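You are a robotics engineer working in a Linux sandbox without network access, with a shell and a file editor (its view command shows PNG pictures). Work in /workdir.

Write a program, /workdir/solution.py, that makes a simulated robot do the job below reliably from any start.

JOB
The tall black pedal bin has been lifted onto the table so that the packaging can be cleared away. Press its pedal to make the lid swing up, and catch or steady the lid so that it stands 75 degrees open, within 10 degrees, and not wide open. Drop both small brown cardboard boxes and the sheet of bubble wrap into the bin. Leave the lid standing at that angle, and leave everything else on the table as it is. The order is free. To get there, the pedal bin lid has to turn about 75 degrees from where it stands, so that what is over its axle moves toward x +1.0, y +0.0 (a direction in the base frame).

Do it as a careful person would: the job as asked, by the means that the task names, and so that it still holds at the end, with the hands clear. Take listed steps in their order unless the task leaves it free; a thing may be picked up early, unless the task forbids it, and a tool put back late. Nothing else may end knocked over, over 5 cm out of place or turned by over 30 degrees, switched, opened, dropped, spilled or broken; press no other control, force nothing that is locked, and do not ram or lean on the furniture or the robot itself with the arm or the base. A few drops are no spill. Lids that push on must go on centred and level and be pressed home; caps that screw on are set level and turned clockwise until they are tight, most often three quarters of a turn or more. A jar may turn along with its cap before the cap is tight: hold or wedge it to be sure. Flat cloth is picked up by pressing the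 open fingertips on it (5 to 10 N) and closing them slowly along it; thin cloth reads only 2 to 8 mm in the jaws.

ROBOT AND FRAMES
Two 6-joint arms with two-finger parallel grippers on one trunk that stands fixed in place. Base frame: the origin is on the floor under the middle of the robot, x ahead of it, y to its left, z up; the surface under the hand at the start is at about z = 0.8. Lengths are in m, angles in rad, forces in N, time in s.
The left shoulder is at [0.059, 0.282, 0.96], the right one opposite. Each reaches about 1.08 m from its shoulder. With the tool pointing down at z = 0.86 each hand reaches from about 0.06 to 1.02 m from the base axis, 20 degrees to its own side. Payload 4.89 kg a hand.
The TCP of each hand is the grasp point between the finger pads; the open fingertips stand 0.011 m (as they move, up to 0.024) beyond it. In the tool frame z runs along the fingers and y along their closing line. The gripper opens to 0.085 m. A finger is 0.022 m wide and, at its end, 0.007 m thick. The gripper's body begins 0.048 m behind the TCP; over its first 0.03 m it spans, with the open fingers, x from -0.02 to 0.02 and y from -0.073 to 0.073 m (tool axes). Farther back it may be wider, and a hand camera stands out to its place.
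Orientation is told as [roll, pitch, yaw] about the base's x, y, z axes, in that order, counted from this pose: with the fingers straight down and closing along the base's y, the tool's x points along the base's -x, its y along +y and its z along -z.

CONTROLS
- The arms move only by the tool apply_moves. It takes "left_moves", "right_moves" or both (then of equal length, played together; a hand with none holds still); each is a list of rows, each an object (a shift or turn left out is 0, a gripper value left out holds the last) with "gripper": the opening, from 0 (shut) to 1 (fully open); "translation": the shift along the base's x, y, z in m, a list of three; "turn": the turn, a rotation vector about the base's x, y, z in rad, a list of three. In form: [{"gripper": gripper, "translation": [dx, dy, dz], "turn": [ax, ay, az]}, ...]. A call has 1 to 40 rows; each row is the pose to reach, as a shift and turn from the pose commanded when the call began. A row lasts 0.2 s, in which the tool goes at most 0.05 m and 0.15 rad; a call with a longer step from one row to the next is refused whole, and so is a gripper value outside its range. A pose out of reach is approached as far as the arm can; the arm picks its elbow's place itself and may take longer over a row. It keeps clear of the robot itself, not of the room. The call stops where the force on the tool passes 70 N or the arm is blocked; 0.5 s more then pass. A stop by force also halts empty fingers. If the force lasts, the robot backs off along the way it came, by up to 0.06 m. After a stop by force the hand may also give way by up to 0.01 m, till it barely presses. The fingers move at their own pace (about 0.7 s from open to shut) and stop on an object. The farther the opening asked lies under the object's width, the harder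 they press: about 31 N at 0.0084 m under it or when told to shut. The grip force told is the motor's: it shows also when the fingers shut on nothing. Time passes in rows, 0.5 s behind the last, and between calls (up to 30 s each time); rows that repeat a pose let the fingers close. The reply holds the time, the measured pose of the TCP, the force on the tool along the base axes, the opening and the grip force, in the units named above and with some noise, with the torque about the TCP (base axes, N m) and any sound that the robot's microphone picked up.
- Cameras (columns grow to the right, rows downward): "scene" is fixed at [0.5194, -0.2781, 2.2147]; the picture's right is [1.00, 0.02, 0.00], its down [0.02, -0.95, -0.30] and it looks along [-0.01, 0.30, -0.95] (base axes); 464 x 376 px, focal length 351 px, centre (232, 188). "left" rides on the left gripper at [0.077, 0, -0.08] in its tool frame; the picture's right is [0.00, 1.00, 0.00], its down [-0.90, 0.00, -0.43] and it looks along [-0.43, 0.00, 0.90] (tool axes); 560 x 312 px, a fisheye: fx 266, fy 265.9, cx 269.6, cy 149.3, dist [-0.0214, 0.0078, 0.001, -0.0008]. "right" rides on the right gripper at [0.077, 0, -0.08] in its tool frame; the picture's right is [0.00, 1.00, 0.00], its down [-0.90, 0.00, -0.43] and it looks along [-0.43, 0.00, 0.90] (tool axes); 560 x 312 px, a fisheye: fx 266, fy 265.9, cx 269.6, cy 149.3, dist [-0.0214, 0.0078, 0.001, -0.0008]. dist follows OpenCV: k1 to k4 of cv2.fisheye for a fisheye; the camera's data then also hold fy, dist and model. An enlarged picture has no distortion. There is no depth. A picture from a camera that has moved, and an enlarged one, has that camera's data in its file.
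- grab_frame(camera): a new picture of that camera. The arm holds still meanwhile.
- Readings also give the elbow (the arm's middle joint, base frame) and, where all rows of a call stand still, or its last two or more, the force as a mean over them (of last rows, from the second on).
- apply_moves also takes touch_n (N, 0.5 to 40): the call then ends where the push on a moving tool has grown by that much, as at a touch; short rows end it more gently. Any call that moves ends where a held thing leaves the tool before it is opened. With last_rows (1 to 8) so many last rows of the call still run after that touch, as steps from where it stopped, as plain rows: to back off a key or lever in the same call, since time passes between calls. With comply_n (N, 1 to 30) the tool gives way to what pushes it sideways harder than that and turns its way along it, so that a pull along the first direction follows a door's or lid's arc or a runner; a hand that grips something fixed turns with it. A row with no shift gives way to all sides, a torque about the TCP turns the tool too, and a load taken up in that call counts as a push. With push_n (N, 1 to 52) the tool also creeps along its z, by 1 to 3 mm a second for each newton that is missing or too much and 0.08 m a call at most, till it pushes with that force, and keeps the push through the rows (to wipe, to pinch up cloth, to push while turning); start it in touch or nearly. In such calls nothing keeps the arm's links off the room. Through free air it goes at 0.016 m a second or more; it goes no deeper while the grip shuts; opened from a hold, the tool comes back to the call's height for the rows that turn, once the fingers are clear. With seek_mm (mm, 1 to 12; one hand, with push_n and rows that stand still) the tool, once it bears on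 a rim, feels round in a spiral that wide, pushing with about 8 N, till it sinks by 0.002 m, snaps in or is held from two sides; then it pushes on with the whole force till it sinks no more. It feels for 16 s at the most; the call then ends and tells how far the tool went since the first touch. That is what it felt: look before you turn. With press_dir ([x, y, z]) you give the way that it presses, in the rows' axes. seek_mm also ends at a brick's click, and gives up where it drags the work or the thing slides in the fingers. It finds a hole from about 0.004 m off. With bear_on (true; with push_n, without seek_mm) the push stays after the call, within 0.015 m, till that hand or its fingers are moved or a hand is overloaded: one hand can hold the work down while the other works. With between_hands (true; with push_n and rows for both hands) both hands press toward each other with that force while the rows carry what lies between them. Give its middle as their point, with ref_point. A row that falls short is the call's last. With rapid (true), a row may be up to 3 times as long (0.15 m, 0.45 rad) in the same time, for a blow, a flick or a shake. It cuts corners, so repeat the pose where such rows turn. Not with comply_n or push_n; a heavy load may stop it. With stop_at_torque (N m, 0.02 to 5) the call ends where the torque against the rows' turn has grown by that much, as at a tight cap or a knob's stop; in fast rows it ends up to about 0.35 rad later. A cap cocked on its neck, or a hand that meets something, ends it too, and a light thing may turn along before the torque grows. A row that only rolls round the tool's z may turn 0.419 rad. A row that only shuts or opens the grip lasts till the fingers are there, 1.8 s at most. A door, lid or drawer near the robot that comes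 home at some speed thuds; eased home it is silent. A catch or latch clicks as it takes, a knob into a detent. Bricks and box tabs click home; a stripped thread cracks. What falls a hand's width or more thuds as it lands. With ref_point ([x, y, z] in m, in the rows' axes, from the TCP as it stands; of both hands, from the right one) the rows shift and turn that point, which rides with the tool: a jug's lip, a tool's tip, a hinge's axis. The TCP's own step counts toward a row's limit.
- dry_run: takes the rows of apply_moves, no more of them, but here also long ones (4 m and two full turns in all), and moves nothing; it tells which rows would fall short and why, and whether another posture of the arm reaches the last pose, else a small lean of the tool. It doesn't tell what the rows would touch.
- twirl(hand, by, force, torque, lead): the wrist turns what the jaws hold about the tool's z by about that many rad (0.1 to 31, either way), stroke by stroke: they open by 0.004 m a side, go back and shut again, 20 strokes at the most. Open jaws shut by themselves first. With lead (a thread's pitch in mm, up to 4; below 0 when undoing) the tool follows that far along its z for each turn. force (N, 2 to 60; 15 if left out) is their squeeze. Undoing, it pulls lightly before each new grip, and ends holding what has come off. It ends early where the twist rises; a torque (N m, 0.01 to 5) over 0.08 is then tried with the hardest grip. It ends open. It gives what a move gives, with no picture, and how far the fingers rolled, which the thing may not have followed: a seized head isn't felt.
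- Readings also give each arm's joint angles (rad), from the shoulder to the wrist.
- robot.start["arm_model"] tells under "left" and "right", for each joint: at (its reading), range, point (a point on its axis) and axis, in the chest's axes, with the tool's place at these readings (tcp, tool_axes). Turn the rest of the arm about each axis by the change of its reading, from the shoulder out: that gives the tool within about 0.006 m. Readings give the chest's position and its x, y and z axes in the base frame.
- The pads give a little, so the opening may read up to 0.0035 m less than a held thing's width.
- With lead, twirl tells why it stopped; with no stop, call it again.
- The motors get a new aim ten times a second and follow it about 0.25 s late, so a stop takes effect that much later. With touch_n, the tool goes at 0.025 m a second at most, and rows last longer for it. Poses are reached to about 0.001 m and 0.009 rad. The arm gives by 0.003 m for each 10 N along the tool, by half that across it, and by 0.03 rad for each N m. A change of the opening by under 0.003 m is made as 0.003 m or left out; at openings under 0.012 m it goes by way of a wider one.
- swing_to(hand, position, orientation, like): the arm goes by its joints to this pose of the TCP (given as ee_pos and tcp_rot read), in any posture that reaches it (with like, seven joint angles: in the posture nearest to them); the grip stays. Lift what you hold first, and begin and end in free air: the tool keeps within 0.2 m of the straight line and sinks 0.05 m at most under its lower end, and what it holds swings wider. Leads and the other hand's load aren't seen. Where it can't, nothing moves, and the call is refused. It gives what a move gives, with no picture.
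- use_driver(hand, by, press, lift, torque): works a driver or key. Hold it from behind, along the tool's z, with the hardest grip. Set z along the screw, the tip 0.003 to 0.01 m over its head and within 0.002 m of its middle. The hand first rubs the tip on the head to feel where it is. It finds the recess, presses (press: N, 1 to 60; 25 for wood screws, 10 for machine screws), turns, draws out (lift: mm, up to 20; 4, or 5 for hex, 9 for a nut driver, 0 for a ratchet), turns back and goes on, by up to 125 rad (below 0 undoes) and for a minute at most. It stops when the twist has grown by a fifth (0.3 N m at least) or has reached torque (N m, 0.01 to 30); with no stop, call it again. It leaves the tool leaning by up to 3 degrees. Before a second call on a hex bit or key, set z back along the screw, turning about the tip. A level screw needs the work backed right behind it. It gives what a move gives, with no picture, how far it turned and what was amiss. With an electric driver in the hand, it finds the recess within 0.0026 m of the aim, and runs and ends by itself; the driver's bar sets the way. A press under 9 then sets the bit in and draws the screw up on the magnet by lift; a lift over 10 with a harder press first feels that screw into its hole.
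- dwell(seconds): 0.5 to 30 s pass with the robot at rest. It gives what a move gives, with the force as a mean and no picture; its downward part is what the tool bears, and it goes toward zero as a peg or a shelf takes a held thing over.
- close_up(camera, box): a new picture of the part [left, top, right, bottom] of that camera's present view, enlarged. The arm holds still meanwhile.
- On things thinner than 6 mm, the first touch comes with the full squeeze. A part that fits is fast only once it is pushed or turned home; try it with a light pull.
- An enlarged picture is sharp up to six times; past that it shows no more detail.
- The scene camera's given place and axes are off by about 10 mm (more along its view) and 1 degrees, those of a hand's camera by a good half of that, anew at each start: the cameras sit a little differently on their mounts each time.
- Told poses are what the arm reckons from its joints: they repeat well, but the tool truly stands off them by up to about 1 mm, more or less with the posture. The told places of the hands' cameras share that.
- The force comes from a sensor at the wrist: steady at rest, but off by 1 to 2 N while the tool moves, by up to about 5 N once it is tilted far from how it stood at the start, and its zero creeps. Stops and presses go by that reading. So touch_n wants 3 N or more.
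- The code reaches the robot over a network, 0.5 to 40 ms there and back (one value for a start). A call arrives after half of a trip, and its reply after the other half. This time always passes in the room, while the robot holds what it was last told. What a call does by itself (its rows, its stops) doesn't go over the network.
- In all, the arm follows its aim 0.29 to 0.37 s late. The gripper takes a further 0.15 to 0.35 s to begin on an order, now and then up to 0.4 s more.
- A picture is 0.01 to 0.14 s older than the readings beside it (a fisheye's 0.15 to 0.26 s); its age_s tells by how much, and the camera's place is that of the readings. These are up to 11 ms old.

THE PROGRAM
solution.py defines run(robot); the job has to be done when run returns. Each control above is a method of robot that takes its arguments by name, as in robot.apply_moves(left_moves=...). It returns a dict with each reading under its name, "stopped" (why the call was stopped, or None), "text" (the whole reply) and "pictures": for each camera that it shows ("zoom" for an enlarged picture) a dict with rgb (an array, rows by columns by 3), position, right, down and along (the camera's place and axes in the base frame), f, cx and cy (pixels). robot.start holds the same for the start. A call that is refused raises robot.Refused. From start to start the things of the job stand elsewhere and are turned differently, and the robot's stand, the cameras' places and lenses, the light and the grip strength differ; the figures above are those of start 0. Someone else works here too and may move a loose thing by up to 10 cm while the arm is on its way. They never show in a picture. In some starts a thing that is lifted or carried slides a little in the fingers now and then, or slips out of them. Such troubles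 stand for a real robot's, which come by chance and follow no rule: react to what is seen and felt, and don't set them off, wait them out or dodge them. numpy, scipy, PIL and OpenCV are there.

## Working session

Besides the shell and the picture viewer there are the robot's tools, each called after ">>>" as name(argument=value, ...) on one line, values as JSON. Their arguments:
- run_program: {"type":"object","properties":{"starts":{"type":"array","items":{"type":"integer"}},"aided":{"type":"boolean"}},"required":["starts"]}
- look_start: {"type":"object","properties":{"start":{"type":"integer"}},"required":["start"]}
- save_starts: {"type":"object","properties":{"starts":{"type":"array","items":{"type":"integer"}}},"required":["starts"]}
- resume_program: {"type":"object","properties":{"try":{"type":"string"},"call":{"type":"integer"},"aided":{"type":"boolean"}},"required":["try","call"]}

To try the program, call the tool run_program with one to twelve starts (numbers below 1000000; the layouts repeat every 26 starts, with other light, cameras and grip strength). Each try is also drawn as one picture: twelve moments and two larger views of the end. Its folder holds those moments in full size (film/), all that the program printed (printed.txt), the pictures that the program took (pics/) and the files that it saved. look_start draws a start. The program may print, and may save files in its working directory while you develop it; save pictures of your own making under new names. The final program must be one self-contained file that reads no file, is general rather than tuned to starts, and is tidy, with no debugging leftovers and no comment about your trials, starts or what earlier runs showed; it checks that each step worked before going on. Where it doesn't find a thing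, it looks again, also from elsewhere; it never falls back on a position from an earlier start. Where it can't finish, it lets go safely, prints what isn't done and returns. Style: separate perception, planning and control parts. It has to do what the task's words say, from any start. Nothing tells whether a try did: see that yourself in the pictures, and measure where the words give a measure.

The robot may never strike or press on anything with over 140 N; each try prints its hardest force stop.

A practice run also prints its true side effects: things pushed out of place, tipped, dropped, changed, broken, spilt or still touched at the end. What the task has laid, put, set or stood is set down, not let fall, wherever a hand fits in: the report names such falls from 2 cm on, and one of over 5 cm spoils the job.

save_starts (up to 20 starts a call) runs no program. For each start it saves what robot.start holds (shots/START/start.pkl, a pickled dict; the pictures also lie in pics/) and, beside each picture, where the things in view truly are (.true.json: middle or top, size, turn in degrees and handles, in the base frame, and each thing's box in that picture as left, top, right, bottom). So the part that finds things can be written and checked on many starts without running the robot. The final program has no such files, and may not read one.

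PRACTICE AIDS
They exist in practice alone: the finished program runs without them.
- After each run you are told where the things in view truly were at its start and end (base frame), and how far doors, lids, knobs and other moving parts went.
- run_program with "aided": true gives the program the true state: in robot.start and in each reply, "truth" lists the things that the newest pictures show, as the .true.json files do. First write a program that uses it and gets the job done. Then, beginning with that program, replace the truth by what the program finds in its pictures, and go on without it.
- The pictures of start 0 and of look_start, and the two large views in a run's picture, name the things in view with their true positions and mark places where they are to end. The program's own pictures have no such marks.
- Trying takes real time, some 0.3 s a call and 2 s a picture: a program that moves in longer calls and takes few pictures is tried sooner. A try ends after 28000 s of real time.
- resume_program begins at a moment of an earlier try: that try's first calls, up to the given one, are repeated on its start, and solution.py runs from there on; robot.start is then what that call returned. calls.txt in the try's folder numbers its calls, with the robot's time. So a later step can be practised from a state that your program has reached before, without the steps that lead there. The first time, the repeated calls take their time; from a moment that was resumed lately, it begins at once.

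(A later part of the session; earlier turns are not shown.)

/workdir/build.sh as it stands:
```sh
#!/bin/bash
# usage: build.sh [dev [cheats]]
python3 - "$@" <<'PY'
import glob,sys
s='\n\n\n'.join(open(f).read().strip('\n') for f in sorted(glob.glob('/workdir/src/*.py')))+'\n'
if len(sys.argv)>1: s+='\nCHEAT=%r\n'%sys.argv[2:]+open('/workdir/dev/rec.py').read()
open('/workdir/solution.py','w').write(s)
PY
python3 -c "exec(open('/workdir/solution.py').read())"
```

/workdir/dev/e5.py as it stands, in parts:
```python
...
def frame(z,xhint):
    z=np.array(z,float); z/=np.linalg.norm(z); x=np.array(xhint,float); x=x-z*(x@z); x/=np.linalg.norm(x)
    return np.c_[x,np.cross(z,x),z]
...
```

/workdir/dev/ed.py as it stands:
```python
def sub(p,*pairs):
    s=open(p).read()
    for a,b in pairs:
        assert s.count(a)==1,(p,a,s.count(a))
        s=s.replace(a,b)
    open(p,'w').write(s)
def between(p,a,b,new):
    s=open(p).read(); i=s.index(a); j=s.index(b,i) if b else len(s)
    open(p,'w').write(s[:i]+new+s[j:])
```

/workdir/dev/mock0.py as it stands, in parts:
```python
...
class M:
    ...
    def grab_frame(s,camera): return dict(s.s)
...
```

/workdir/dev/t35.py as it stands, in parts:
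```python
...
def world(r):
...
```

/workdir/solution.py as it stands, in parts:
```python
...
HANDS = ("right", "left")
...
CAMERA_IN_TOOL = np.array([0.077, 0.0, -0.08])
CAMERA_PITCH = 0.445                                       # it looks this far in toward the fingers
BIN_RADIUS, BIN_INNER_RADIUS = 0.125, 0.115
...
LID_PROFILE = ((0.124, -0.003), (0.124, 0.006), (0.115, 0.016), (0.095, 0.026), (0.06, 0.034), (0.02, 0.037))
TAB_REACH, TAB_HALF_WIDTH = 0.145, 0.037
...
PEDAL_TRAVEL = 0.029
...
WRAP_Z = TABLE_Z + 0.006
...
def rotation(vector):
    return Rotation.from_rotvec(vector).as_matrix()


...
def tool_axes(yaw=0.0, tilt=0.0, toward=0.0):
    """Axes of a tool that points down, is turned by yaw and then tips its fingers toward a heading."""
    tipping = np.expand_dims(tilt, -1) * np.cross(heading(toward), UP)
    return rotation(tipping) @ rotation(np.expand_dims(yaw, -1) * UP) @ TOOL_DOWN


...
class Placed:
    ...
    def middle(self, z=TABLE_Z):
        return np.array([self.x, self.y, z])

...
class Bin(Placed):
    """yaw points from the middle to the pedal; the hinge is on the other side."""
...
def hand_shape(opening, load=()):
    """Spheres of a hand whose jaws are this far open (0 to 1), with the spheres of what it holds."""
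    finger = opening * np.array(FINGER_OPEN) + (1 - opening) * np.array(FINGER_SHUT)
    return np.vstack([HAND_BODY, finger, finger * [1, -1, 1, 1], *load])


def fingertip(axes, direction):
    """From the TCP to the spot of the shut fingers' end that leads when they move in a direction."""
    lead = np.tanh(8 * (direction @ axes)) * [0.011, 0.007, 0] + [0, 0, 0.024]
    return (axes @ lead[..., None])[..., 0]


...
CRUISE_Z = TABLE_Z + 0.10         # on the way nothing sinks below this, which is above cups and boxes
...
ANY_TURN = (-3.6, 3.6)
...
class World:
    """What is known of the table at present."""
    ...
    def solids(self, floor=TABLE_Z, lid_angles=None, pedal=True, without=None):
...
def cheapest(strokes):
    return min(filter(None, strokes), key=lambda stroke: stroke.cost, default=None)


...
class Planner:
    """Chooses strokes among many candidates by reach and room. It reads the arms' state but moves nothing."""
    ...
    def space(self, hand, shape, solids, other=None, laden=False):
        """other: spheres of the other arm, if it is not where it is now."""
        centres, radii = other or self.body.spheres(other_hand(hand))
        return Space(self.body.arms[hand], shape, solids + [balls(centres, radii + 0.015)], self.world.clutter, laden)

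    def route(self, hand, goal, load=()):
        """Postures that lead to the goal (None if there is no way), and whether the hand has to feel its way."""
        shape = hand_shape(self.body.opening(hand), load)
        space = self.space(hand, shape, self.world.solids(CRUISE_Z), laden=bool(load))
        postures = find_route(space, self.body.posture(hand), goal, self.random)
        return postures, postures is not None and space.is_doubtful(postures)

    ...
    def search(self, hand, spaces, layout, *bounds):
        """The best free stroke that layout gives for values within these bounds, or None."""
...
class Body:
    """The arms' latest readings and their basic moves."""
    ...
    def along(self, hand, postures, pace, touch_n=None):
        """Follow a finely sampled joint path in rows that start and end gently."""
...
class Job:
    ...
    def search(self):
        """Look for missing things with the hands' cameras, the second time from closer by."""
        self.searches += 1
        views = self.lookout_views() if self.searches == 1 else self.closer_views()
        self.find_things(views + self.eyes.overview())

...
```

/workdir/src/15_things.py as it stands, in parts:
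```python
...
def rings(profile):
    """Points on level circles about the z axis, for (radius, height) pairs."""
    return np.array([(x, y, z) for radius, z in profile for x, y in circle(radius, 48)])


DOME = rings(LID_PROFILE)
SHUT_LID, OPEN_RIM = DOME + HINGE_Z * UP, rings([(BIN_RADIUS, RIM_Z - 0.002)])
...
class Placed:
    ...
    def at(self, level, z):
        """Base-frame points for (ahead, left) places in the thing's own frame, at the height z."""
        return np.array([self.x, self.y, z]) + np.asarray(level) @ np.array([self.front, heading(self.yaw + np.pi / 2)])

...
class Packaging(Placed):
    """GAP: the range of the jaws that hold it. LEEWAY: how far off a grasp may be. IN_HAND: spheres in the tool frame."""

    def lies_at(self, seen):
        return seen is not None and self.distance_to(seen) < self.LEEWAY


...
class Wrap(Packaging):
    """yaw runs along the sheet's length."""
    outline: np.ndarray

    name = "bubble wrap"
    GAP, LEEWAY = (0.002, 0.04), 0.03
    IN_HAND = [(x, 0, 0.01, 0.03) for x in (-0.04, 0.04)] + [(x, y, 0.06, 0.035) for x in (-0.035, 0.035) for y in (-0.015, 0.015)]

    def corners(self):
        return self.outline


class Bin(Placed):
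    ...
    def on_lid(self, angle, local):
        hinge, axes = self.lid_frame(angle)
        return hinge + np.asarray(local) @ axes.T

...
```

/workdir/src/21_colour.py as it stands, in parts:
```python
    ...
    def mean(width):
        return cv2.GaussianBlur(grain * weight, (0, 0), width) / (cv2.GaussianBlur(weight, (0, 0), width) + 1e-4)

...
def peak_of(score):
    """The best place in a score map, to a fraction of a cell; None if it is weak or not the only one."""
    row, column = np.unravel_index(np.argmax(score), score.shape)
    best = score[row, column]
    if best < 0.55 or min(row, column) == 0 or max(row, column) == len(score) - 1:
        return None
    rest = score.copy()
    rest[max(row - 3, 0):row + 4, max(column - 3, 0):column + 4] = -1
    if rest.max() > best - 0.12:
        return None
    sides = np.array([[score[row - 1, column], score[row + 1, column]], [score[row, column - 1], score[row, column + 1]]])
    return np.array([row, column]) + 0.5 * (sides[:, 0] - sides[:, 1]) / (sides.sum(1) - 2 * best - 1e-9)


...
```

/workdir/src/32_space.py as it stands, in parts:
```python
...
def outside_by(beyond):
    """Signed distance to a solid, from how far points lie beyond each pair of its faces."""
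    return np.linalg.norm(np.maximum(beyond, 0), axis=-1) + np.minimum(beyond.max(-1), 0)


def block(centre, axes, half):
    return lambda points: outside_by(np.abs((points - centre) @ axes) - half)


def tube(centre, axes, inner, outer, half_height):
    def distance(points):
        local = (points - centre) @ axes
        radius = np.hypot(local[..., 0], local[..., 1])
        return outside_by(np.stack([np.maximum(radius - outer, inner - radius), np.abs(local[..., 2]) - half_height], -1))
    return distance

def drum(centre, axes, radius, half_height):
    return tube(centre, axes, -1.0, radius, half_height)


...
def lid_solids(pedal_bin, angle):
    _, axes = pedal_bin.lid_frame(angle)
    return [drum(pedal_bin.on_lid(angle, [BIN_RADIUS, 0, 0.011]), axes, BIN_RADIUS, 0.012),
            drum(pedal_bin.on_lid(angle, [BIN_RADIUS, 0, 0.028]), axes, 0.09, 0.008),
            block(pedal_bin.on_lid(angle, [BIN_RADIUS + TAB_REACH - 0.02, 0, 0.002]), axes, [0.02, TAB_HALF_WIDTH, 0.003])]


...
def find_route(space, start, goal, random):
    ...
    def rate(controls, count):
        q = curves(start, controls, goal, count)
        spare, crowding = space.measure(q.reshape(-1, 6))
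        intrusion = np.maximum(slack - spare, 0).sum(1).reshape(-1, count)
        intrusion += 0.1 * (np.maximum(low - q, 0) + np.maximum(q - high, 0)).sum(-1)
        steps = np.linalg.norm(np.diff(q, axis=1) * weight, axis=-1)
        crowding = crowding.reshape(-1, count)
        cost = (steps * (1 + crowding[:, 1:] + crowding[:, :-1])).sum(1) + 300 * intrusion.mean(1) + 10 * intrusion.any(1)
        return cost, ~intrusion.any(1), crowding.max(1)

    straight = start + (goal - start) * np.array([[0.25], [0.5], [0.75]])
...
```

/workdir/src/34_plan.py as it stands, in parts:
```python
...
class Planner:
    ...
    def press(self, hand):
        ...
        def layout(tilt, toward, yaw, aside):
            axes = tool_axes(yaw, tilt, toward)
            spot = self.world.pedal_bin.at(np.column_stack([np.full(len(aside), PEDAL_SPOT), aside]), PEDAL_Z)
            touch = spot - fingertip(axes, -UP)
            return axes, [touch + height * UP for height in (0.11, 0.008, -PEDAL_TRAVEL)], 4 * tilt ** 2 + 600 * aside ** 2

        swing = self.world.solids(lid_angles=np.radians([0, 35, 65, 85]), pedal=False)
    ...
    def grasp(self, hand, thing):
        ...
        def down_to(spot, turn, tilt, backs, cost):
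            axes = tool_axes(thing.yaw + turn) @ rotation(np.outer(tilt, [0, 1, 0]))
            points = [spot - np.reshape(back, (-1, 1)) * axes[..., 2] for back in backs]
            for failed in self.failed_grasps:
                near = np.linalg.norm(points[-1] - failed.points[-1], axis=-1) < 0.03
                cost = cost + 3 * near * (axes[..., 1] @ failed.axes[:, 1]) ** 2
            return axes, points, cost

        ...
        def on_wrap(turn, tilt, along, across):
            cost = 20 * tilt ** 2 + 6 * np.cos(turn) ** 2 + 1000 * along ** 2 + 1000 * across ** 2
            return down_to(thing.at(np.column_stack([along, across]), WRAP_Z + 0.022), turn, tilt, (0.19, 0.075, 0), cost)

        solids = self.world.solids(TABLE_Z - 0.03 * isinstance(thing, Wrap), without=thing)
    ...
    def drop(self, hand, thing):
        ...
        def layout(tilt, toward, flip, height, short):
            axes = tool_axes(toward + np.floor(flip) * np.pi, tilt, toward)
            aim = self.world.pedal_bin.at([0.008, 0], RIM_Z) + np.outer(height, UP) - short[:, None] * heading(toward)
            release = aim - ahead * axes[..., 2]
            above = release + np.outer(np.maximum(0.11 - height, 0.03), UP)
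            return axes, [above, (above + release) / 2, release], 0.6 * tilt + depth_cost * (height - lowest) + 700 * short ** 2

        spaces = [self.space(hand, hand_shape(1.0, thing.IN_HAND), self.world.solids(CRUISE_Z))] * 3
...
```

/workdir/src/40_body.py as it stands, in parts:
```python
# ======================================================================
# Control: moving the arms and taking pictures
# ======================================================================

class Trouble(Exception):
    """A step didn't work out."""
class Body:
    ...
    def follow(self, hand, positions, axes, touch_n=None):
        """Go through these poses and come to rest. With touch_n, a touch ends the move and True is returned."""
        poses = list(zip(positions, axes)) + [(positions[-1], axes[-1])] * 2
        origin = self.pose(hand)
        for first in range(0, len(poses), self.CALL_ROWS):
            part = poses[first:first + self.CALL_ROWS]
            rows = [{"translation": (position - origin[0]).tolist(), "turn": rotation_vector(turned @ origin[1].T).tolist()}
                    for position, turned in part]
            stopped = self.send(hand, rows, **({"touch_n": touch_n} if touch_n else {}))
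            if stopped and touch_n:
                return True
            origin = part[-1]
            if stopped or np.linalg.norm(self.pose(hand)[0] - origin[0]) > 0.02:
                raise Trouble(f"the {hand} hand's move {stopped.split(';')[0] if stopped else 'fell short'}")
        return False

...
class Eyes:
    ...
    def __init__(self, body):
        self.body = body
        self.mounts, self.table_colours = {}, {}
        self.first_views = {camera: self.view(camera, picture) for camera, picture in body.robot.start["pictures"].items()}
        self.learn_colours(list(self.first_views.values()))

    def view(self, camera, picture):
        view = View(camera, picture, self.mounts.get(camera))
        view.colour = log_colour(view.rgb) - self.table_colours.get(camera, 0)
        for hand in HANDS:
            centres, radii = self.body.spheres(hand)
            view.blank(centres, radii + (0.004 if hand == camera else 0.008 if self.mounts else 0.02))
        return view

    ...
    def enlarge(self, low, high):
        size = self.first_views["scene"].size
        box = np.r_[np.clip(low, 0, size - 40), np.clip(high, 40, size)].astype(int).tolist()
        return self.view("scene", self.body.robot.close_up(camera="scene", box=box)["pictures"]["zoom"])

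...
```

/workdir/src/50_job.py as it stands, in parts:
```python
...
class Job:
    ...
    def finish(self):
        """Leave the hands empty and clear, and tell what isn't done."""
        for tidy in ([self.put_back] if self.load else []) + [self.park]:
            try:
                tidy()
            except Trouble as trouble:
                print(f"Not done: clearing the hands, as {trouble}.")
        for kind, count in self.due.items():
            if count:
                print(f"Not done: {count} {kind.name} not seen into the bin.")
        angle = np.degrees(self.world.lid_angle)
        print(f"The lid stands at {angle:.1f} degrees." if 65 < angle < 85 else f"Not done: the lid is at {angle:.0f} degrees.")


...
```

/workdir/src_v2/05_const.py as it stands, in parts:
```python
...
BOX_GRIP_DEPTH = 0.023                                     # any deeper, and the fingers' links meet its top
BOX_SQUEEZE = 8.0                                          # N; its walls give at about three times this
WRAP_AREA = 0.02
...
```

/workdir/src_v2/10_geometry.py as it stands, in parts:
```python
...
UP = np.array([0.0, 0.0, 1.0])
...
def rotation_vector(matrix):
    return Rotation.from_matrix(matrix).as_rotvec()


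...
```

```bash
cd /workdir && sed -n 30,200p runs/029_start25/log.txt | cut -c1-190; grep -h squeeze runs/029*/log.txt | awk '{printf "%s/%s  ",$3,$4} END{print ""}'; grep -c "left the tool" runs/029*/log.txt
```

```text
  157 look_at_bin 80.9 true 81.4
  157 find_things Box(0.267 -0.220 29) Box(0.562 -0.177 -3) Wrap(0.629 0.035 -81) true [[0.559, -0.177, 0.834], [0.265, -0.219, 0.832], [0.628, 0.032, 0.806]]
  157 take Box(0.267 -0.220 29)
  166 look_at Box(0.266 -0.219 29)
  166 working left tilt10 az-151 at[0.268, -0.217, 0.849] c0.7
  174 look_at Box(0.266 -0.219 29)
  174 close_on Box(0.266 -0.219 29) left tilt10 az-151 at[0.268, -0.217, 0.849] c0.7
  184    squeeze 0.0671 12.0
  188 drop
  188 working left tilt0 az0 at[0.675, 0.272, 1.16] c0.1 
  195 FAKE SLIP 14 34 [0.4765, -0.0251, 1.1142]
  195    ! fake slip ['heard: thud']
  195 TROUBLE the left hand's move fake slip
  195 drop
  195 TROUBLE the box slipped out of the fingers
  200 look_at_bin 80.9 true 81.4
  200 find_things Box(0.562 -0.177 -3) Box(0.439 -0.126 28) Wrap(0.629 0.035 -80) true [[0.559, -0.177, 0.834], [0.437, -0.126, 0.832], [0.628, 0.032, 0.806]]
  200 take Box(0.562 -0.177 -3)
  211 look_at Box(0.560 -0.177 -3)
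  211 working left tilt1 az-93 at[0.56, -0.177, 0.844] c0.0
  218 look_at Box(0.559 -0.177 -4)
  218 close_on Box(0.560 -0.177 -3) left tilt1 az-93 at[0.56, -0.177, 0.844] c0.0
  227    squeeze 0.0661 19.5
  228    ! stopped in row 2 (left hand): the held thing left the tool; the commanded pose is now the measured one []
  230 TROUBLE the left hand's move stopped in row 2 (left hand): the held thing left the tool
  230 drop
  230 working left tilt0 az0 at[0.675, 0.273, 1.16] c0.1 
  239 FAKE SLIP 23 30 [0.6508, 0.2321, 1.2474]
  239    ! fake slip ['heard: thud']
  239 TROUBLE the left hand's move fake slip
  239 drop
  239 TROUBLE the box slipped out of the fingers
  243 look_at_bin 80.8 true 81.4
  243 find_things Box(0.439 -0.126 28) Box(0.462 0.060 38) Wrap(0.629 0.034 -80) true [[0.461, 0.058, 0.835], [0.437, -0.126, 0.832], [0.628, 0.032, 0.806]]
  243 take Box(0.439 -0.126 28)
  253 look_at Box(0.438 -0.126 28)
  253 working left tilt2 az-152 at[0.438, -0.126, 0.845] c0.1
  260 look_at Box(0.438 -0.126 28)
  260 close_on Box(0.438 -0.126 28) left tilt2 az-152 at[0.438, -0.126, 0.845] c0.1
  270    squeeze 0.0677 13.9
  274 drop
  274 working left tilt0 az0 at[0.675, 0.271, 1.16] c0.1 
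  279 FAKE SLIP 6 30 [0.4988, -0.0331, 1.0212]
  279    ! fake slip ['heard: thud']
  279 TROUBLE the left hand's move fake slip
  279 drop
  279 TROUBLE the box slipped out of the fingers
  286 look_at_bin 80.9 true 81.4
  286 find_things Box(0.479 -0.037 35) Box(0.463 0.060 38) Wrap(0.629 0.035 -79) true [[0.461, 0.058, 0.835], [0.478, -0.037, 0.832], [0.628, 0.032, 0.806]]
  286 take Box(0.479 -0.037 35)
  295 look_at Box(0.478 -0.037 37)
  295 working left tilt1 az-53 at[0.478, -0.037, 0.845] c0.0
  303 look_at Box(0.478 -0.037 37)
  303 close_on Box(0.478 -0.037 37) left tilt1 az-53 at[0.478, -0.037, 0.845] c0.0
  313    squeeze 0.0671 11.9
  317 drop
  317 working left tilt0 az0 at[0.674, 0.274, 1.16] c0.1 
  326 look_at_bin 80.9 true 81.4
  334    !  ['heard: thud']
  340 look_at_bin 80.9 true 81.4
  340 find_things Box(0.462 0.060 38) Wrap(0.629 0.034 -81) true [[0.461, 0.058, 0.835], [0.661, 0.284, 0.856], [0.628, 0.032, 0.806]]
  340 take Box(0.462 0.060 38)
  348 look_at Box(0.462 0.058 38)
  348 working left tilt1 az-52 at[0.462, 0.058, 0.845] c0.0
  355 look_at Box(0.463 0.058 38)
  355 close_on Box(0.462 0.058 38) left tilt1 az-52 at[0.462, 0.058, 0.845] c0.0
  365    ! stopped in row 4 (left hand): the held thing left the tool; the commanded pose is now the measured one []
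  367    squeeze 0.0664 10.4
  371 drop
  371 working left tilt0 az0 at[0.674, 0.274, 1.16] c0.1 
  380 look_at_bin 80.8 true 81.4
  389    !  ['heard: thud, thud']
  395 look_at_bin 80.9 true 81.4
  395 find_things Wrap(0.629 0.035 -80) true [[0.668, 0.278, 0.925], [0.66, 0.285, 0.856], [0.628, 0.032, 0.806]]
  395 take Wrap(0.629 0.035 -80)
  404 look_at Wrap(0.628 0.036 -79)
  404 working right tilt4 az11 at[0.618, 0.038, 0.828] c0.3
  412 look_at Wrap(0.629 0.036 -79)
  412 close_on Wrap(0.628 0.036 -79) right tilt4 az11 at[0.618, 0.038, 0.828] c0.3
  418    ! stopped in row 7 (right hand): the force on the tool changed by as much as was asked; the commanded pose now l []
  423    pinch 0.0088 22.1
  428 drop
  428 working right tilt38 az50 at[0.656, 0.25, 1.131] c1.2 
  437 look_at_bin 80.9 true 81.4
  456 look_at_bin 80.8 true 81.3
  456 find_things None true [[0.668, 0.278, 0.925], [0.66, 0.285, 0.856], [0.661, 0.217, 0.875]]
  456 end cpu 74 lid 81.3
0.0672/17.2  0.0672/17.1  0.0661/11.8  0.0672/17.6  0.0668/16.1  0.0673/22.7  0.0667/19.1  0.0673/22.3  0.066/13.9  0.0653/10.2  0.0672/18.0  0.0672/18.1  0.0672/18.3  0.066/12.7  0.0668/16.8  0.066/14.1  0.0673/16.7  0.0649/10.0  0.0653/8.2  0.0673/16.0  0.0653/10.7  0.0694/11.9  0.0677/11.3  0.0649/10.7  0.0673/8.4  0.0671/12.0  0.0661/19.5  0.0677/13.9  0.0671/11.9  0.0664/10.4  
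runs/029_start15/log.txt:0
runs/029_start17/log.txt:0
runs/029_start20/log.txt:1
runs/029_start21/log.txt:0
runs/029_start23/log.txt:0
runs/029_start25/log.txt:3
```

```bash
cd /workdir && python3 - <<'E'
exec(open('/workdir/dev/ed.py').read())
sub('src/05_const.py',("BOX_SQUEEZE = 8.0                                          # N; its walls give at about three times this","BOX_SQUEEZE = 6.0                                          # N; its walls give at about four times this"))
E
./build.sh; awk 'length>120{print FILENAME":"FNR": "length}' src/*.py; python3 -m pyflakes solution.py 2>&1 | head; python3 - <<'E'
import ast,re
s=open('/workdir/solution.py').read(); t=ast.parse(s)
names=set()
for n in ast.walk(t):
    if isinstance(n,(ast.FunctionDef,ast.ClassDef)): names.add(n.name)
    if isinstance(n,ast.Name) and isinstance(n.ctx,ast.Store): names.add(n.id)
    if isinstance(n,ast.Attribute) and isinstance(n.ctx,ast.Store): names.add(n.attr)
    if isinstance(n,ast.arg): names.add(n.arg)
print([n for n in names if len(re.findall(r'\b'+n+r'\b',s))<2]); print(len(s.splitlines()))
E
```

```text
src/15_things.py:42: 122
src/15_things.py:65: 131
src/21_colour.py:60: 122
src/32_space.py:21: 122
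src/32_space.py:55: 123
src/32_space.py:125: 122
src/34_plan.py:137: 123
src/34_plan.py:197: 122
src/34_plan.py:214: 128
src/40_body.py:56: 124
src/40_body.py:104: 123
src/40_body.py:136: 126
src/50_job.py:331: 128
python3.13: No module named pyflakes
[]
1724
```

```bash
cd /workdir && python3 - <<'E'
exec(open('/workdir/dev/ed.py').read())
s=open('src/15_things.py').read()
head,rest=s.split("DOME = rings(LID_PROFILE)")
g=open('src/10_geometry.py').read().rstrip('\n')
open('src/10_geometry.py','w').write(g+'\n\n\n'+head.rstrip('\n')+'\n')
open('src/15_things.py','w').write('''# ======================================================================
# Models of the things
# ======================================================================

DOME = rings(LID_PROFILE)'''+rest)
sub('src/15_things.py',
('''    """GAP: the range of the jaws that hold it. LEEWAY: how far off a grasp may be. IN_HAND: spheres in the tool frame."""
''','''    """A thing that goes into the bin.

    GAP: the range of the jaws that hold it. LEEWAY: how far off a grasp may be. IN_HAND: spheres in the tool frame."""
'''),
('''    IN_HAND = [(x, 0, 0.01, 0.03) for x in (-0.04, 0.04)] + [(x, y, 0.06, 0.035) for x in (-0.035, 0.035) for y in (-0.015, 0.015)]
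''','''    IN_HAND = ([(x, 0, 0.01, 0.03) for x in (-0.04, 0.04)]
               + [(x, y, 0.06, 0.035) for x in (-0.035, 0.035) for y in (-0.015, 0.015)])
'''))
sub('src/21_colour.py',
('''    sides = np.array([[score[row - 1, column], score[row + 1, column]], [score[row, column - 1], score[row, column + 1]]])
''','''    sides = np.array([score[[row - 1, row + 1], column], score[row, [column - 1, column + 1]]])
'''))
sub('src/32_space.py',
('''        return outside_by(np.stack([np.maximum(radius - outer, inner - radius), np.abs(local[..., 2]) - half_height], -1))
''','''        beyond = [np.maximum(radius - outer, inner - radius), np.abs(local[..., 2]) - half_height]
        return outside_by(np.stack(beyond, axis=-1))
'''),
('''    return [drum(pedal_bin.on_lid(angle, [BIN_RADIUS, 0, 0.011]), axes, BIN_RADIUS, 0.012),
            drum(pedal_bin.on_lid(angle, [BIN_RADIUS, 0, 0.028]), axes, 0.09, 0.008),
            block(pedal_bin.on_lid(angle, [BIN_RADIUS + TAB_REACH - 0.02, 0, 0.002]), axes, [0.02, TAB_HALF_WIDTH, 0.003])]
''','''    tab = pedal_bin.on_lid(angle, [BIN_RADIUS + TAB_REACH - 0.02, 0, 0.002])
    return [drum(pedal_bin.on_lid(angle, [BIN_RADIUS, 0, 0.011]), axes, BIN_RADIUS, 0.012),
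            drum(pedal_bin.on_lid(angle, [BIN_RADIUS, 0, 0.028]), axes, 0.09, 0.008),
            block(tab, axes, [0.02, TAB_HALF_WIDTH, 0.003])]
'''),
('''        cost = (steps * (1 + crowding[:, 1:] + crowding[:, :-1])).sum(1) + 300 * intrusion.mean(1) + 10 * intrusion.any(1)
        return cost, ~intrusion.any(1), crowding.max(1)
''','''        effort = (steps * (1 + crowding[:, 1:] + crowding[:, :-1])).sum(1)
        return effort + 300 * intrusion.mean(1) + 10 * intrusion.any(1), ~intrusion.any(1), crowding.max(1)
'''))
sub('src/34_plan.py',
('''            touch = spot - fingertip(axes, -UP)
            return axes, [touch + height * UP for height in (0.11, 0.008, -PEDAL_TRAVEL)], 4 * tilt ** 2 + 600 * aside ** 2
''','''            points = [spot - fingertip(axes, -UP) + height * UP for height in (0.11, 0.008, -PEDAL_TRAVEL)]
            return axes, points, 4 * tilt ** 2 + 600 * aside ** 2
'''),
('''            return down_to(thing.at(np.column_stack([along, across]), WRAP_Z + 0.022), turn, tilt, (0.19, 0.075, 0), cost)
''','''            spot = thing.at(np.column_stack([along, across]), WRAP_Z + 0.022)
            return down_to(spot, turn, tilt, (0.19, 0.075, 0), cost)
'''),
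('''            return axes, [above, (above + release) / 2, release], 0.6 * tilt + depth_cost * (height - lowest) + 700 * short ** 2
''','''            cost = 0.6 * tilt + depth_cost * (height - lowest) + 700 * short ** 2
            return axes, [above, (above + release) / 2, release], cost
'''))
sub('src/40_body.py',
('''            rows = [{"translation": (position - origin[0]).tolist(), "turn": rotation_vector(turned @ origin[1].T).tolist()}
                    for position, turned in part]
''','''            rows = [{"translation": (position - origin[0]).tolist(),
                     "turn": rotation_vector(turned @ origin[1].T).tolist()} for position, turned in part]
'''),
('''        self.first_views = {camera: self.view(camera, picture) for camera, picture in body.robot.start["pictures"].items()}
''','''        pictures = body.robot.start["pictures"]
        self.first_views = {camera: self.view(camera, picture) for camera, picture in pictures.items()}
'''),
('''        size = self.first_views["scene"].size
        return [self.enlarge(size * corner, size * np.add(corner, 0.55)) for corner in itertools.product([0, 0.45], repeat=2)]
''','''        size, corners = self.first_views["scene"].size, itertools.product([0, 0.45], repeat=2)
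        return [self.enlarge(size * corner, size * np.add(corner, 0.55)) for corner in corners]
'''))
sub('src/50_job.py',
('''        print(f"The lid stands at {angle:.1f} degrees." if 65 < angle < 85 else f"Not done: the lid is at {angle:.0f} degrees.")
''','''        if 65 < angle < 85:
            print(f"The lid stands at {angle:.1f} degrees.")
        else:
            print(f"Not done: the lid is at {angle:.0f} degrees.")
'''))
E
./build.sh; awk 'length>120{print FILENAME":"FNR": "length}' src/*.py; grep -n -i -E "start [0-9]|trial|debug|pickle|open\(|truth|cheat" solution.py; rm -rf src_v3; cp -r src src_v3; md5sum solution.py
```

```text
5705eda11af037e6eecd8831a5918489  solution.py
```

>>> run_program(starts=[212,217,225,229,231,233])

```text
start 212: the program ran to its end; ended at 297 s after 114 calls; force stops 0; side effects: none; picture: runs/030_start212/film.png
truly, at the start (base frame, m): pedal middle [0.732, 0.196, 0.839], turned to -0.0 degrees (shut 0.0, open 6.0); pedal bin lid middle [0.723, 0.345, 1.163], turned to -0.0 degrees (shut 0.0, open 94.0); tamper box middle [0.885, 0.038, 0.834], turned 15.0 degrees; pedal bin middle [0.723, 0.346, 0.972], turned 4.0 degrees; bubble wrap middle [0.644, 0.081, 0.803], its own corners [[0.595, 0.178, 0.809], [0.597, -0.017, 0.809], [0.703, -0.02, 0.803], [0.695, 0.179, 0.803]], 100% lying open; basket box middle [0.623, -0.103, 0.832], turned -144.0 degrees; tamper cap middle [0.56, -0.33, 0.858], turned -90.0 degrees; coffee tamper middle [0.56, -0.33, 0.831], turned -90.0 degrees; basket box lid middle [0.626, -0.107, 0.864], turned to -0.0 degrees (shut 0.0, open 150.0); tamping mat middle [0.56, -0.33, 0.803], turned -86.0 degrees
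truly, at the end (base frame, m): pedal middle [0.732, 0.196, 0.839], turned to -0.0 degrees (shut 0.0, open 6.0); pedal bin lid middle [0.716, 0.463, 1.276], turned to 80.2 degrees (shut 0.0, open 94.0); tamper box middle [0.701, 0.366, 0.93], turned 19.0 degrees; pedal bin middle [0.723, 0.346, 0.972], turned 4.0 degrees; bubble wrap middle [0.736, 0.351, 0.831], its own corners [[0.647, 0.411, 0.833], [0.739, 0.248, 0.855], [0.827, 0.301, 0.862], [0.734, 0.459, 0.826]], 100% lying open; basket box middle [0.714, 0.361, 0.862], turned -109.0 degrees; tamper cap middle [0.56, -0.33, 0.858], turned -90.0 degrees; espresso cup middle [0.525, 0.51, 0.828], turned 180.0 degrees; brew lever middle [0.597, 0.72, 1.048], turned to -0.0 degrees (shut 0.0, open 62.0)
truly, parts that move: pedal turns from 0 (shut) to 6 (open) degrees: -0 at the start, -0 to 6.5 on the way, -0 at the end; pedal bin lid turns from 0 (shut) to 94 (open) degrees: -0 at the start, -0 to 80.3 on the way, 80.2 at the end; basket box lid turns from 0 (shut) to 150 (open) degrees: -0 at the start, -0 to 4.3 on the way, -0 at the end; brew lever turns from 0 (shut) to 62 (open) degrees: -0 at the start, -0 to -0 on the way, -0 at the end; tamper box lid turns from 0 (shut) to 150 (open) degrees: -0 at the start, -0 to 2.7 on the way, -0 at the end; steam wand turns from 0 (shut) to 55 (open) degrees: -0 at the start, -0 to -0 on the way, -0 at the end; steam knob turns from 0 (shut) to 120 (open) degrees: 0 at the start, 0 to 0 on the way, 0 at the end; piston rod slides from 0 (shut) to 36 (open) mm: -0 at the start, -0 to -0 on the way, -0 at the end
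The lid stands at 80.6 degrees.

start 217: the program ran to its end; ended at 391 s after 123 calls; force stops 0; side effects: none; picture: runs/030_start217/film.png
truly, at the start (base frame, m): pedal middle [0.782, 0.317, 0.839], turned to -0.0 degrees (shut 0.0, open 6.0); pedal bin lid middle [0.633, 0.318, 1.163], turned to -0.0 degrees (shut 0.0, open 94.0); tamper box middle [0.662, -0.098, 0.834], turned -159.0 degrees; pedal bin middle [0.632, 0.318, 0.972], turned 90.0 degrees; bubble wrap middle [0.644, 0.081, 0.803], its own corners [[0.595, 0.178, 0.809], [0.597, -0.017, 0.809], [0.703, -0.02, 0.803], [0.695, 0.179, 0.803]], 100% lying open; basket box middle [0.451, 0.051, 0.832], turned 44.0 degrees; tamper cap middle [0.56, -0.33, 0.858], turned -90.0 degrees; coffee tamper middle [0.56, -0.33, 0.831], turned -90.0 degrees; tamper box lid middle [0.664, -0.102, 0.868], turned to -0.0 degrees (shut 0.0, open 150.0); tamping mat middle [0.56, -0.33, 0.803], turned -86.0 degrees
truly, at the end (base frame, m): pedal middle [0.782, 0.317, 0.839], turned to -0.0 degrees (shut 0.0, open 6.0); pedal bin lid middle [0.514, 0.319, 1.276], turned to 80.6 degrees (shut 0.0, open 94.0); tamper box middle [0.563, 0.339, 0.863], turned 172.0 degrees; pedal bin middle [0.632, 0.318, 0.972], turned 90.0 degrees; bubble wrap middle [0.641, 0.323, 0.832], its own corners [[0.734, 0.354, 0.859], [0.558, 0.389, 0.829], [0.532, 0.285, 0.828], [0.727, 0.257, 0.843]], 100% lying open; basket box middle [0.621, 0.268, 0.863], turned 173.0 degrees; tamper box lid middle [0.532, 0.352, 0.862], turned to 0.3 degrees (shut 0.0, open 150.0); tamper cap middle [0.56, -0.33, 0.858], turned -90.0 degrees; espresso cup middle [0.525, 0.51, 0.828], turned 180.0 degrees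; brew lever middle [0.597, 0.72, 1.048], turned to -0.0 degrees (shut 0.0, open 62.0)
truly, parts that move: pedal turns from 0 (shut) to 6 (open) degrees: -0 at the start, -0 to 6.5 on the way, -0 at the end; pedal bin lid turns from 0 (shut) to 94 (open) degrees: -0 at the start, -0 to 80.7 on the way, 80.6 at the end; tamper box lid turns from 0 (shut) to 150 (open) degrees: -0 at the start, -0 to 2.6 on the way, 0.3 at the end; basket box lid turns from 0 (shut) to 150 (open) degrees: -0 at the start, -0 to 0.2 on the way, -0 at the end; brew lever turns from 0 (shut) to 62 (open) degrees: -0 at the start, -0 to -0 on the way, -0 at the end; steam wand turns from 0 (shut) to 55 (open) degrees: -0 at the start, -0 to -0 on the way, -0 at the end; piston rod slides from 0 (shut) to 36 (open) mm: -0 at the start, -0 to -0 on the way, -0 at the end
The lid stands at 81.2 degrees.

start 225: the program ran to its end; ended at 286 s after 113 calls; force stops 0; side effects: none; picture: runs/030_start225/film.png
truly, at the start (base frame, m): pedal middle [0.798, 0.036, 0.839], turned to -0.0 degrees (shut 0.0, open 6.0); pedal bin lid middle [0.773, 0.183, 1.163], turned to -0.0 degrees (shut 0.0, open 94.0); tamper box middle [0.632, -0.307, 0.834], turned 52.0 degrees; pedal bin middle [0.773, 0.184, 0.972], turned 10.0 degrees; bubble wrap middle [0.694, -0.069, 0.803], its own corners [[0.645, 0.028, 0.809], [0.647, -0.167, 0.809], [0.753, -0.17, 0.803], [0.745, 0.029, 0.803]], 100% lying open; basket box middle [0.37, -0.146, 0.832], turned 81.0 degrees; brew lever middle [0.647, 0.57, 1.048], turned to -0.0 degrees (shut 0.0, open 62.0); tamper box lid middle [0.629, -0.304, 0.868], turned to -0.0 degrees (shut 0.0, open 150.0); espresso cup middle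 [0.575, 0.36, 0.828], turned 180.0 degrees; basket box lid middle [0.366, -0.145, 0.864], turned to -0.0 degrees (shut 0.0, open 150.0); tamper cap middle [0.61, -0.48, 0.858], turned -90.0 degrees; espresso cup middle [0.59, 0.45, 0.828], turned 110.0 degrees
truly, at the end (base frame, m): pedal middle [0.798, 0.036, 0.839], turned to -0.0 degrees (shut 0.0, open 6.0); pedal bin lid middle [0.754, 0.299, 1.276], turned to 79.9 degrees (shut 0.0, open 94.0); tamper box middle [0.752, 0.122, 0.862], turned -99.0 degrees; pedal bin middle [0.773, 0.184, 0.972], turned 10.0 degrees; bubble wrap middle [0.776, 0.194, 0.831], its own corners [[0.67, 0.191, 0.845], [0.841, 0.109, 0.835], [0.887, 0.203, 0.848], [0.71, 0.28, 0.826]], 100% lying open; basket box middle [0.784, 0.257, 0.861], turned 79.0 degrees; milk pitcher middle [0.43, 0.568, 0.847], turned -90.0 degrees; brew lever middle [0.647, 0.57, 1.048], turned to -0.0 degrees (shut 0.0, open 62.0)
truly, parts that move: pedal turns from 0 (shut) to 6 (open) degrees: -0 at the start, -0 to 6.5 on the way, -0 at the end; pedal bin lid turns from 0 (shut) to 94 (open) degrees: -0 at the start, -0 to 80 on the way, 79.9 at the end; brew lever turns from 0 (shut) to 62 (open) degrees: -0 at the start, -0 to -0 on the way, -0 at the end; tamper box lid turns from 0 (shut) to 150 (open) degrees: -0 at the start, -0 to 0.7 on the way, 0.4 at the end; basket box lid turns from 0 (shut) to 150 (open) degrees: -0 at the start, -0 to 0.1 on the way, -0 at the end; steam wand turns from 0 (shut) to 55 (open) degrees: -0 at the start, -0 to -0 on the way, -0 at the end; steam knob turns from 0 (shut) to 120 (open) degrees: 0 at the start, 0 to 0 on the way, 0 at the end; piston rod slides from 0 (shut) to 36 (open) mm: -0 at the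 start, -0 to -0 on the way, -0 at the end
The lid stands at 80.6 degrees.

start 229: the program ran to its end; ended at 333 s after 114 calls; force stops 0; side effects: none; picture: runs/030_start229/film.png
truly, at the start (base frame, m): pedal middle [0.931, -0.008, 0.839], turned to -0.0 degrees (shut 0.0, open 6.0); pedal bin lid middle [0.782, 0.002, 1.163], turned to -0.0 degrees (shut 0.0, open 94.0); tamper box middle [0.749, -0.444, 0.834], turned -1.0 degrees; pedal bin middle [0.781, 0.002, 0.972], turned 86.0 degrees; bubble wrap middle [0.694, -0.269, 0.803], its own corners [[0.645, -0.172, 0.809], [0.647, -0.367, 0.809], [0.753, -0.37, 0.803], [0.745, -0.171, 0.803]], 100% lying open; basket box middle [0.477, -0.313, 0.832], turned -24.0 degrees; brew lever middle [0.647, 0.37, 1.048], turned to -0.0 degrees (shut 0.0, open 62.0); piston rod middle [0.832, 0.37, 1.072], slid to -0.0 (shut 0.0, open 0.036); basket box lid middle [0.479, -0.309, 0.864], turned to -0.0 degrees (shut 0.0, open 150.0); milk pitcher middle [0.43, 0.368, 0.847], turned -90.0 degrees; espresso cup middle [0.59, 0.25, 0.828], turned 110.0 degrees; portafilter middle [0.792, 0.418, 0.949], turned 130.0 degrees; espresso cup middle [0.575, 0.16, 0.828], turned 180.0 degrees; measuring jug middle [0.59, 0.53, 0.872], turned -78.0 degrees
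truly, at the end (base frame, m): pedal middle [0.931, -0.008, 0.839], turned to -0.0 degrees (shut 0.0, open 6.0); pedal bin lid middle [0.665, 0.01, 1.276], turned to 79.5 degrees (shut 0.0, open 94.0); pedal bin middle [0.781, 0.002, 0.972], turned 86.0 degrees; bubble wrap middle [0.778, 0.032, 0.833], its own corners [[0.864, 0.072, 0.865], [0.699, 0.079, 0.859], [0.674, -0.017, 0.84], [0.868, -0.026, 0.846]], 98% lying open; basket box middle [0.765, 0.042, 0.865], turned 1.0 degrees; brew lever middle [0.647, 0.37, 1.048], turned to -0.0 degrees (shut 0.0, open 62.0); milk pitcher middle [0.43, 0.368, 0.847], turned -90.0 degrees
truly, parts that move: pedal turns from 0 (shut) to 6 (open) degrees: -0 at the start, -0 to 6.5 on the way, -0 at the end; pedal bin lid turns from 0 (shut) to 94 (open) degrees: -0 at the start, -0 to 79.6 on the way, 79.5 at the end; brew lever turns from 0 (shut) to 62 (open) degrees: -0 at the start, -0 to -0 on the way, -0 at the end; piston rod slides from 0 (shut) to 36 (open) mm: -0 at the start, -0 to -0 on the way, -0 at the end; basket box lid turns from 0 (shut) to 150 (open) degrees: -0 at the start, -0 to 0.3 on the way, -0 at the end; steam wand turns from 0 (shut) to 55 (open) degrees: -0 at the start, -0 to -0 on the way, -0 at the end; steam knob turns from 0 (shut) to 120 (open) degrees: 0 at the start, 0 to 0 on the way, 0 at the end; gauge needle turns from 0 (shut) to 270 (open) degrees: 6.4 at the start, 6.4 to 6.4 on the way, 6.4 at the end
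The lid stands at 80.9 degrees.

start 231: the program ran to its end; ended at 293 s after 114 calls; force stops 0; side effects: none; picture: runs/030_start231/film.png
truly, at the start (base frame, m): pedal middle [0.642, 0.176, 0.839], turned to -0.0 degrees (shut 0.0, open 6.0); pedal bin lid middle [0.634, 0.325, 1.163], turned to -0.0 degrees (shut 0.0, open 94.0); tamper box middle [0.734, -0.181, 0.834], turned -78.0 degrees; pedal bin middle [0.634, 0.326, 0.972], turned 3.0 degrees; bubble wrap middle [0.644, 0.081, 0.803], its own corners [[0.595, 0.178, 0.809], [0.597, -0.017, 0.809], [0.703, -0.02, 0.803], [0.695, 0.179, 0.803]], 100% lying open; basket box middle [0.508, 0.067, 0.832], turned 14.0 degrees; tamper cap middle [0.56, -0.33, 0.858], turned -90.0 degrees; coffee tamper middle [0.56, -0.33, 0.831], turned -90.0 degrees; tamping mat middle [0.56, -0.33, 0.803], turned -86.0 degrees; tamper box lid middle [0.738, -0.18, 0.868], turned to -0.0 degrees (shut 0.0, open 150.0)
truly, at the end (base frame, m): pedal middle [0.642, 0.176, 0.839], turned to -0.0 degrees (shut 0.0, open 6.0); pedal bin lid middle [0.628, 0.444, 1.276], turned to 80.7 degrees (shut 0.0, open 94.0); tamper box middle [0.636, 0.295, 0.864], turned 104.0 degrees; pedal bin middle [0.634, 0.326, 0.972], turned 3.0 degrees; bubble wrap middle [0.627, 0.321, 0.832], its own corners [[0.551, 0.252, 0.852], [0.726, 0.297, 0.852], [0.71, 0.401, 0.839], [0.522, 0.346, 0.841]], 100% lying open; basket box middle [0.627, 0.306, 0.933], turned -81.0 degrees; tamper cap middle [0.56, -0.33, 0.858], turned -90.0 degrees; brew lever middle [0.597, 0.72, 1.048], turned to -0.0 degrees (shut 0.0, open 62.0)
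truly, parts that move: pedal turns from 0 (shut) to 6 (open) degrees: -0 at the start, -0 to 6.3 on the way, -0 at the end; pedal bin lid turns from 0 (shut) to 94 (open) degrees: -0 at the start, -0 to 80.7 on the way, 80.7 at the end; tamper box lid turns from 0 (shut) to 150 (open) degrees: -0 at the start, -0 to -0 on the way, -0 at the end; basket box lid turns from 0 (shut) to 150 (open) degrees: -0 at the start, -0 to 0.6 on the way, 0.3 at the end; brew lever turns from 0 (shut) to 62 (open) degrees: -0 at the start, -0 to -0 on the way, -0 at the end; steam wand turns from 0 (shut) to 55 (open) degrees: -0 at the start, -0 to -0 on the way, -0 at the end; steam knob turns from 0 (shut) to 120 (open) degrees: 0 at the start, 0 to 0 on the way, 0 at the end; piston rod slides from 0 (shut) to 36 (open) mm: -0 at the start, -0 to -0 on the way, -0 at the end
The lid stands at 81.2 degrees.

start 233: the program ran to its end; ended at 286 s after 114 calls; force stops 0; side effects: none; picture: runs/030_start233/film.png
truly, at the start (base frame, m): pedal middle [0.53, 0.27, 0.839], turned to -0.0 degrees (shut 0.0, open 6.0); pedal bin lid middle [0.679, 0.27, 1.163], turned to -0.0 degrees (shut 0.0, open 94.0); tamper box middle [0.559, -0.177, 0.834], turned 177.0 degrees; pedal bin middle [0.68, 0.27, 0.972], turned -90.0 degrees; bubble wrap middle [0.644, 0.031, 0.803], its own corners [[0.595, 0.128, 0.809], [0.597, -0.067, 0.809], [0.703, -0.07, 0.803], [0.695, 0.129, 0.803]], 100% lying open; basket box middle [0.265, -0.219, 0.832], turned -61.0 degrees; tamper box lid middle [0.559, -0.181, 0.868], turned to -0.0 degrees (shut 0.0, open 150.0); tamper cap middle [0.56, -0.38, 0.858], turned -90.0 degrees; coffee tamper middle [0.56, -0.38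, 0.831], turned -90.0 degrees; brew lever middle [0.597, 0.67, 1.048], turned to -0.0 degrees (shut 0.0, open 62.0); espresso cup middle [0.525, 0.46, 0.828], turned 180.0 degrees; tamping mat middle [0.56, -0.38, 0.803], turned -86.0 degrees; basket box lid middle [0.269, -0.217, 0.864], turned to -0.0 degrees (shut 0.0, open 150.0)
truly, at the end (base frame, m): pedal middle [0.53, 0.27, 0.839], turned to -0.0 degrees (shut 0.0, open 6.0); pedal bin lid middle [0.796, 0.27, 1.276], turned to 79.7 degrees (shut 0.0, open 94.0); tamper box middle [0.664, 0.263, 0.865], turned -141.0 degrees; pedal bin middle [0.68, 0.27, 0.972], turned -90.0 degrees; bubble wrap middle [0.687, 0.279, 0.83], its own corners [[0.58, 0.283, 0.832], [0.744, 0.193, 0.853], [0.792, 0.282, 0.853], [0.628, 0.371, 0.827]], 100% lying open; basket box middle [0.737, 0.313, 0.863], turned -125.0 degrees; brew lever middle [0.597, 0.67, 1.048], turned to -0.0 degrees (shut 0.0, open 62.0); tamper cap middle [0.56, -0.38, 0.858], turned -90.0 degrees; milk pitcher middle [0.38, 0.668, 0.847], turned -90.0 degrees; espresso cup middle [0.525, 0.46, 0.828], turned 180.0 degrees
truly, parts that move: pedal turns from 0 (shut) to 6 (open) degrees: -0 at the start, -0 to 6.5 on the way, -0 at the end; pedal bin lid turns from 0 (shut) to 94 (open) degrees: -0 at the start, -0 to 79.8 on the way, 79.7 at the end; tamper box lid turns from 0 (shut) to 150 (open) degrees: -0 at the start, -0 to -0 on the way, -0 at the end; brew lever turns from 0 (shut) to 62 (open) degrees: -0 at the start, -0 to -0 on the way, -0 at the end; basket box lid turns from 0 (shut) to 150 (open) degrees: -0 at the start, -0 to 1.1 on the way, 1.1 at the end; steam wand turns from 0 (shut) to 55 (open) degrees: -0 at the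 start, -0 to -0 on the way, -0 at the end; steam knob turns from 0 (shut) to 120 (open) degrees: 0 at the start, 0 to 0 on the way, 0 at the end; piston rod slides from 0 (shut) to 36 (open) mm: -0 at the start, -0 to -0 on the way, -0 at the end
The lid stands at 80.9 degrees.
```

View /workdir/runs/030_start229/film.png

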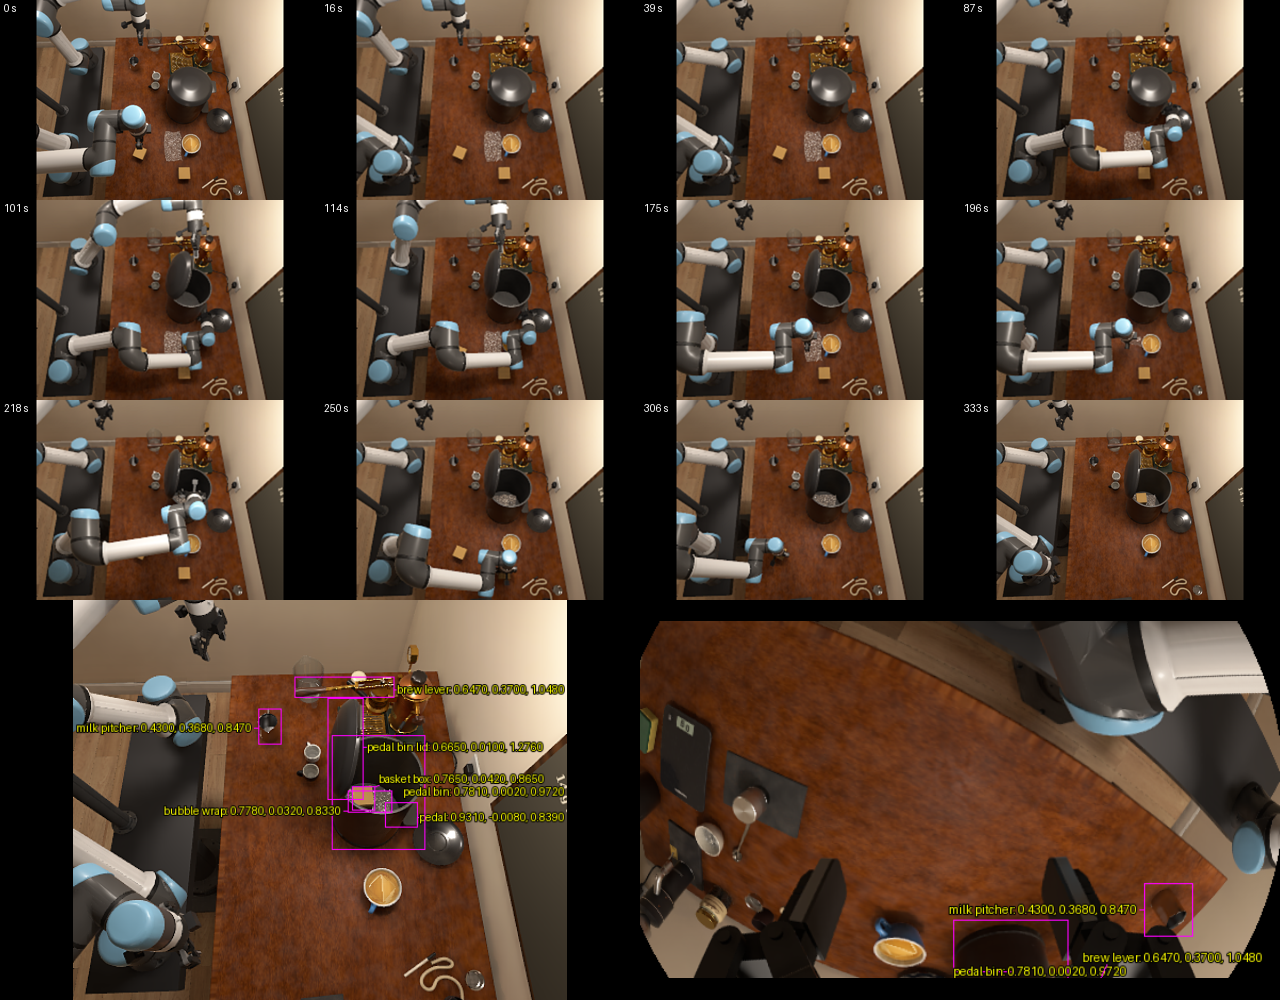

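```bash
cd /workdir && cat > dev/peek.sh <<'S'
#!/bin/bash
# usage: peek.sh x y truth_yaw_deg  -> solution.py that looks into the bin
cd /workdir; ./build.sh; cat >> solution.py <<E

def run(robot):
    body = Body(robot); world = World(Bin($1, $2, np.radians($3 - 90)), np.radians(80)); planner = Planner(body, world)
    def look(hand):
        def layout(height, slant, side, yaw):
            axes = tool_axes(yaw, slant, side + np.pi)
            camera = world.pedal_bin.middle(1.0) - height[:, None] * axes[..., 2]
            axes = axes @ rotation([0, 0.8 * CAMERA_PITCH, 0])
            return axes, [camera - axes @ CAMERA_IN_TOOL], 5 * slant + 2 * height
        return planner.search(hand, [planner.space(hand, hand_shape(1.0), world.solids(CRUISE_Z))], layout, (0.25, 0.6), (0, 0.4), ANY_TURN, ANY_TURN)
    s = cheapest([look(h) for h in HANDS])
    body.along(s.hand, planner.route(s.hand, s.postures[0])[0], 1.0)
    r = robot.grab_frame(camera=s.hand)
    cv2.imwrite('peek.png', np.asarray(r['pictures'][s.hand]['rgb'])[..., ::-1])
    print([(t['name'], t['centre']) for t in r.get('truth', []) if t['name'] in ('tamper box', 'basket box', 'bubble wrap')])
E
S
chmod +x dev/peek.sh; dev/peek.sh 0.781 0.002 86; tail -2 runs/030_start229/calls.txt
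```

```text
113 333.4 s close_up
114 333.5 s close_up
```

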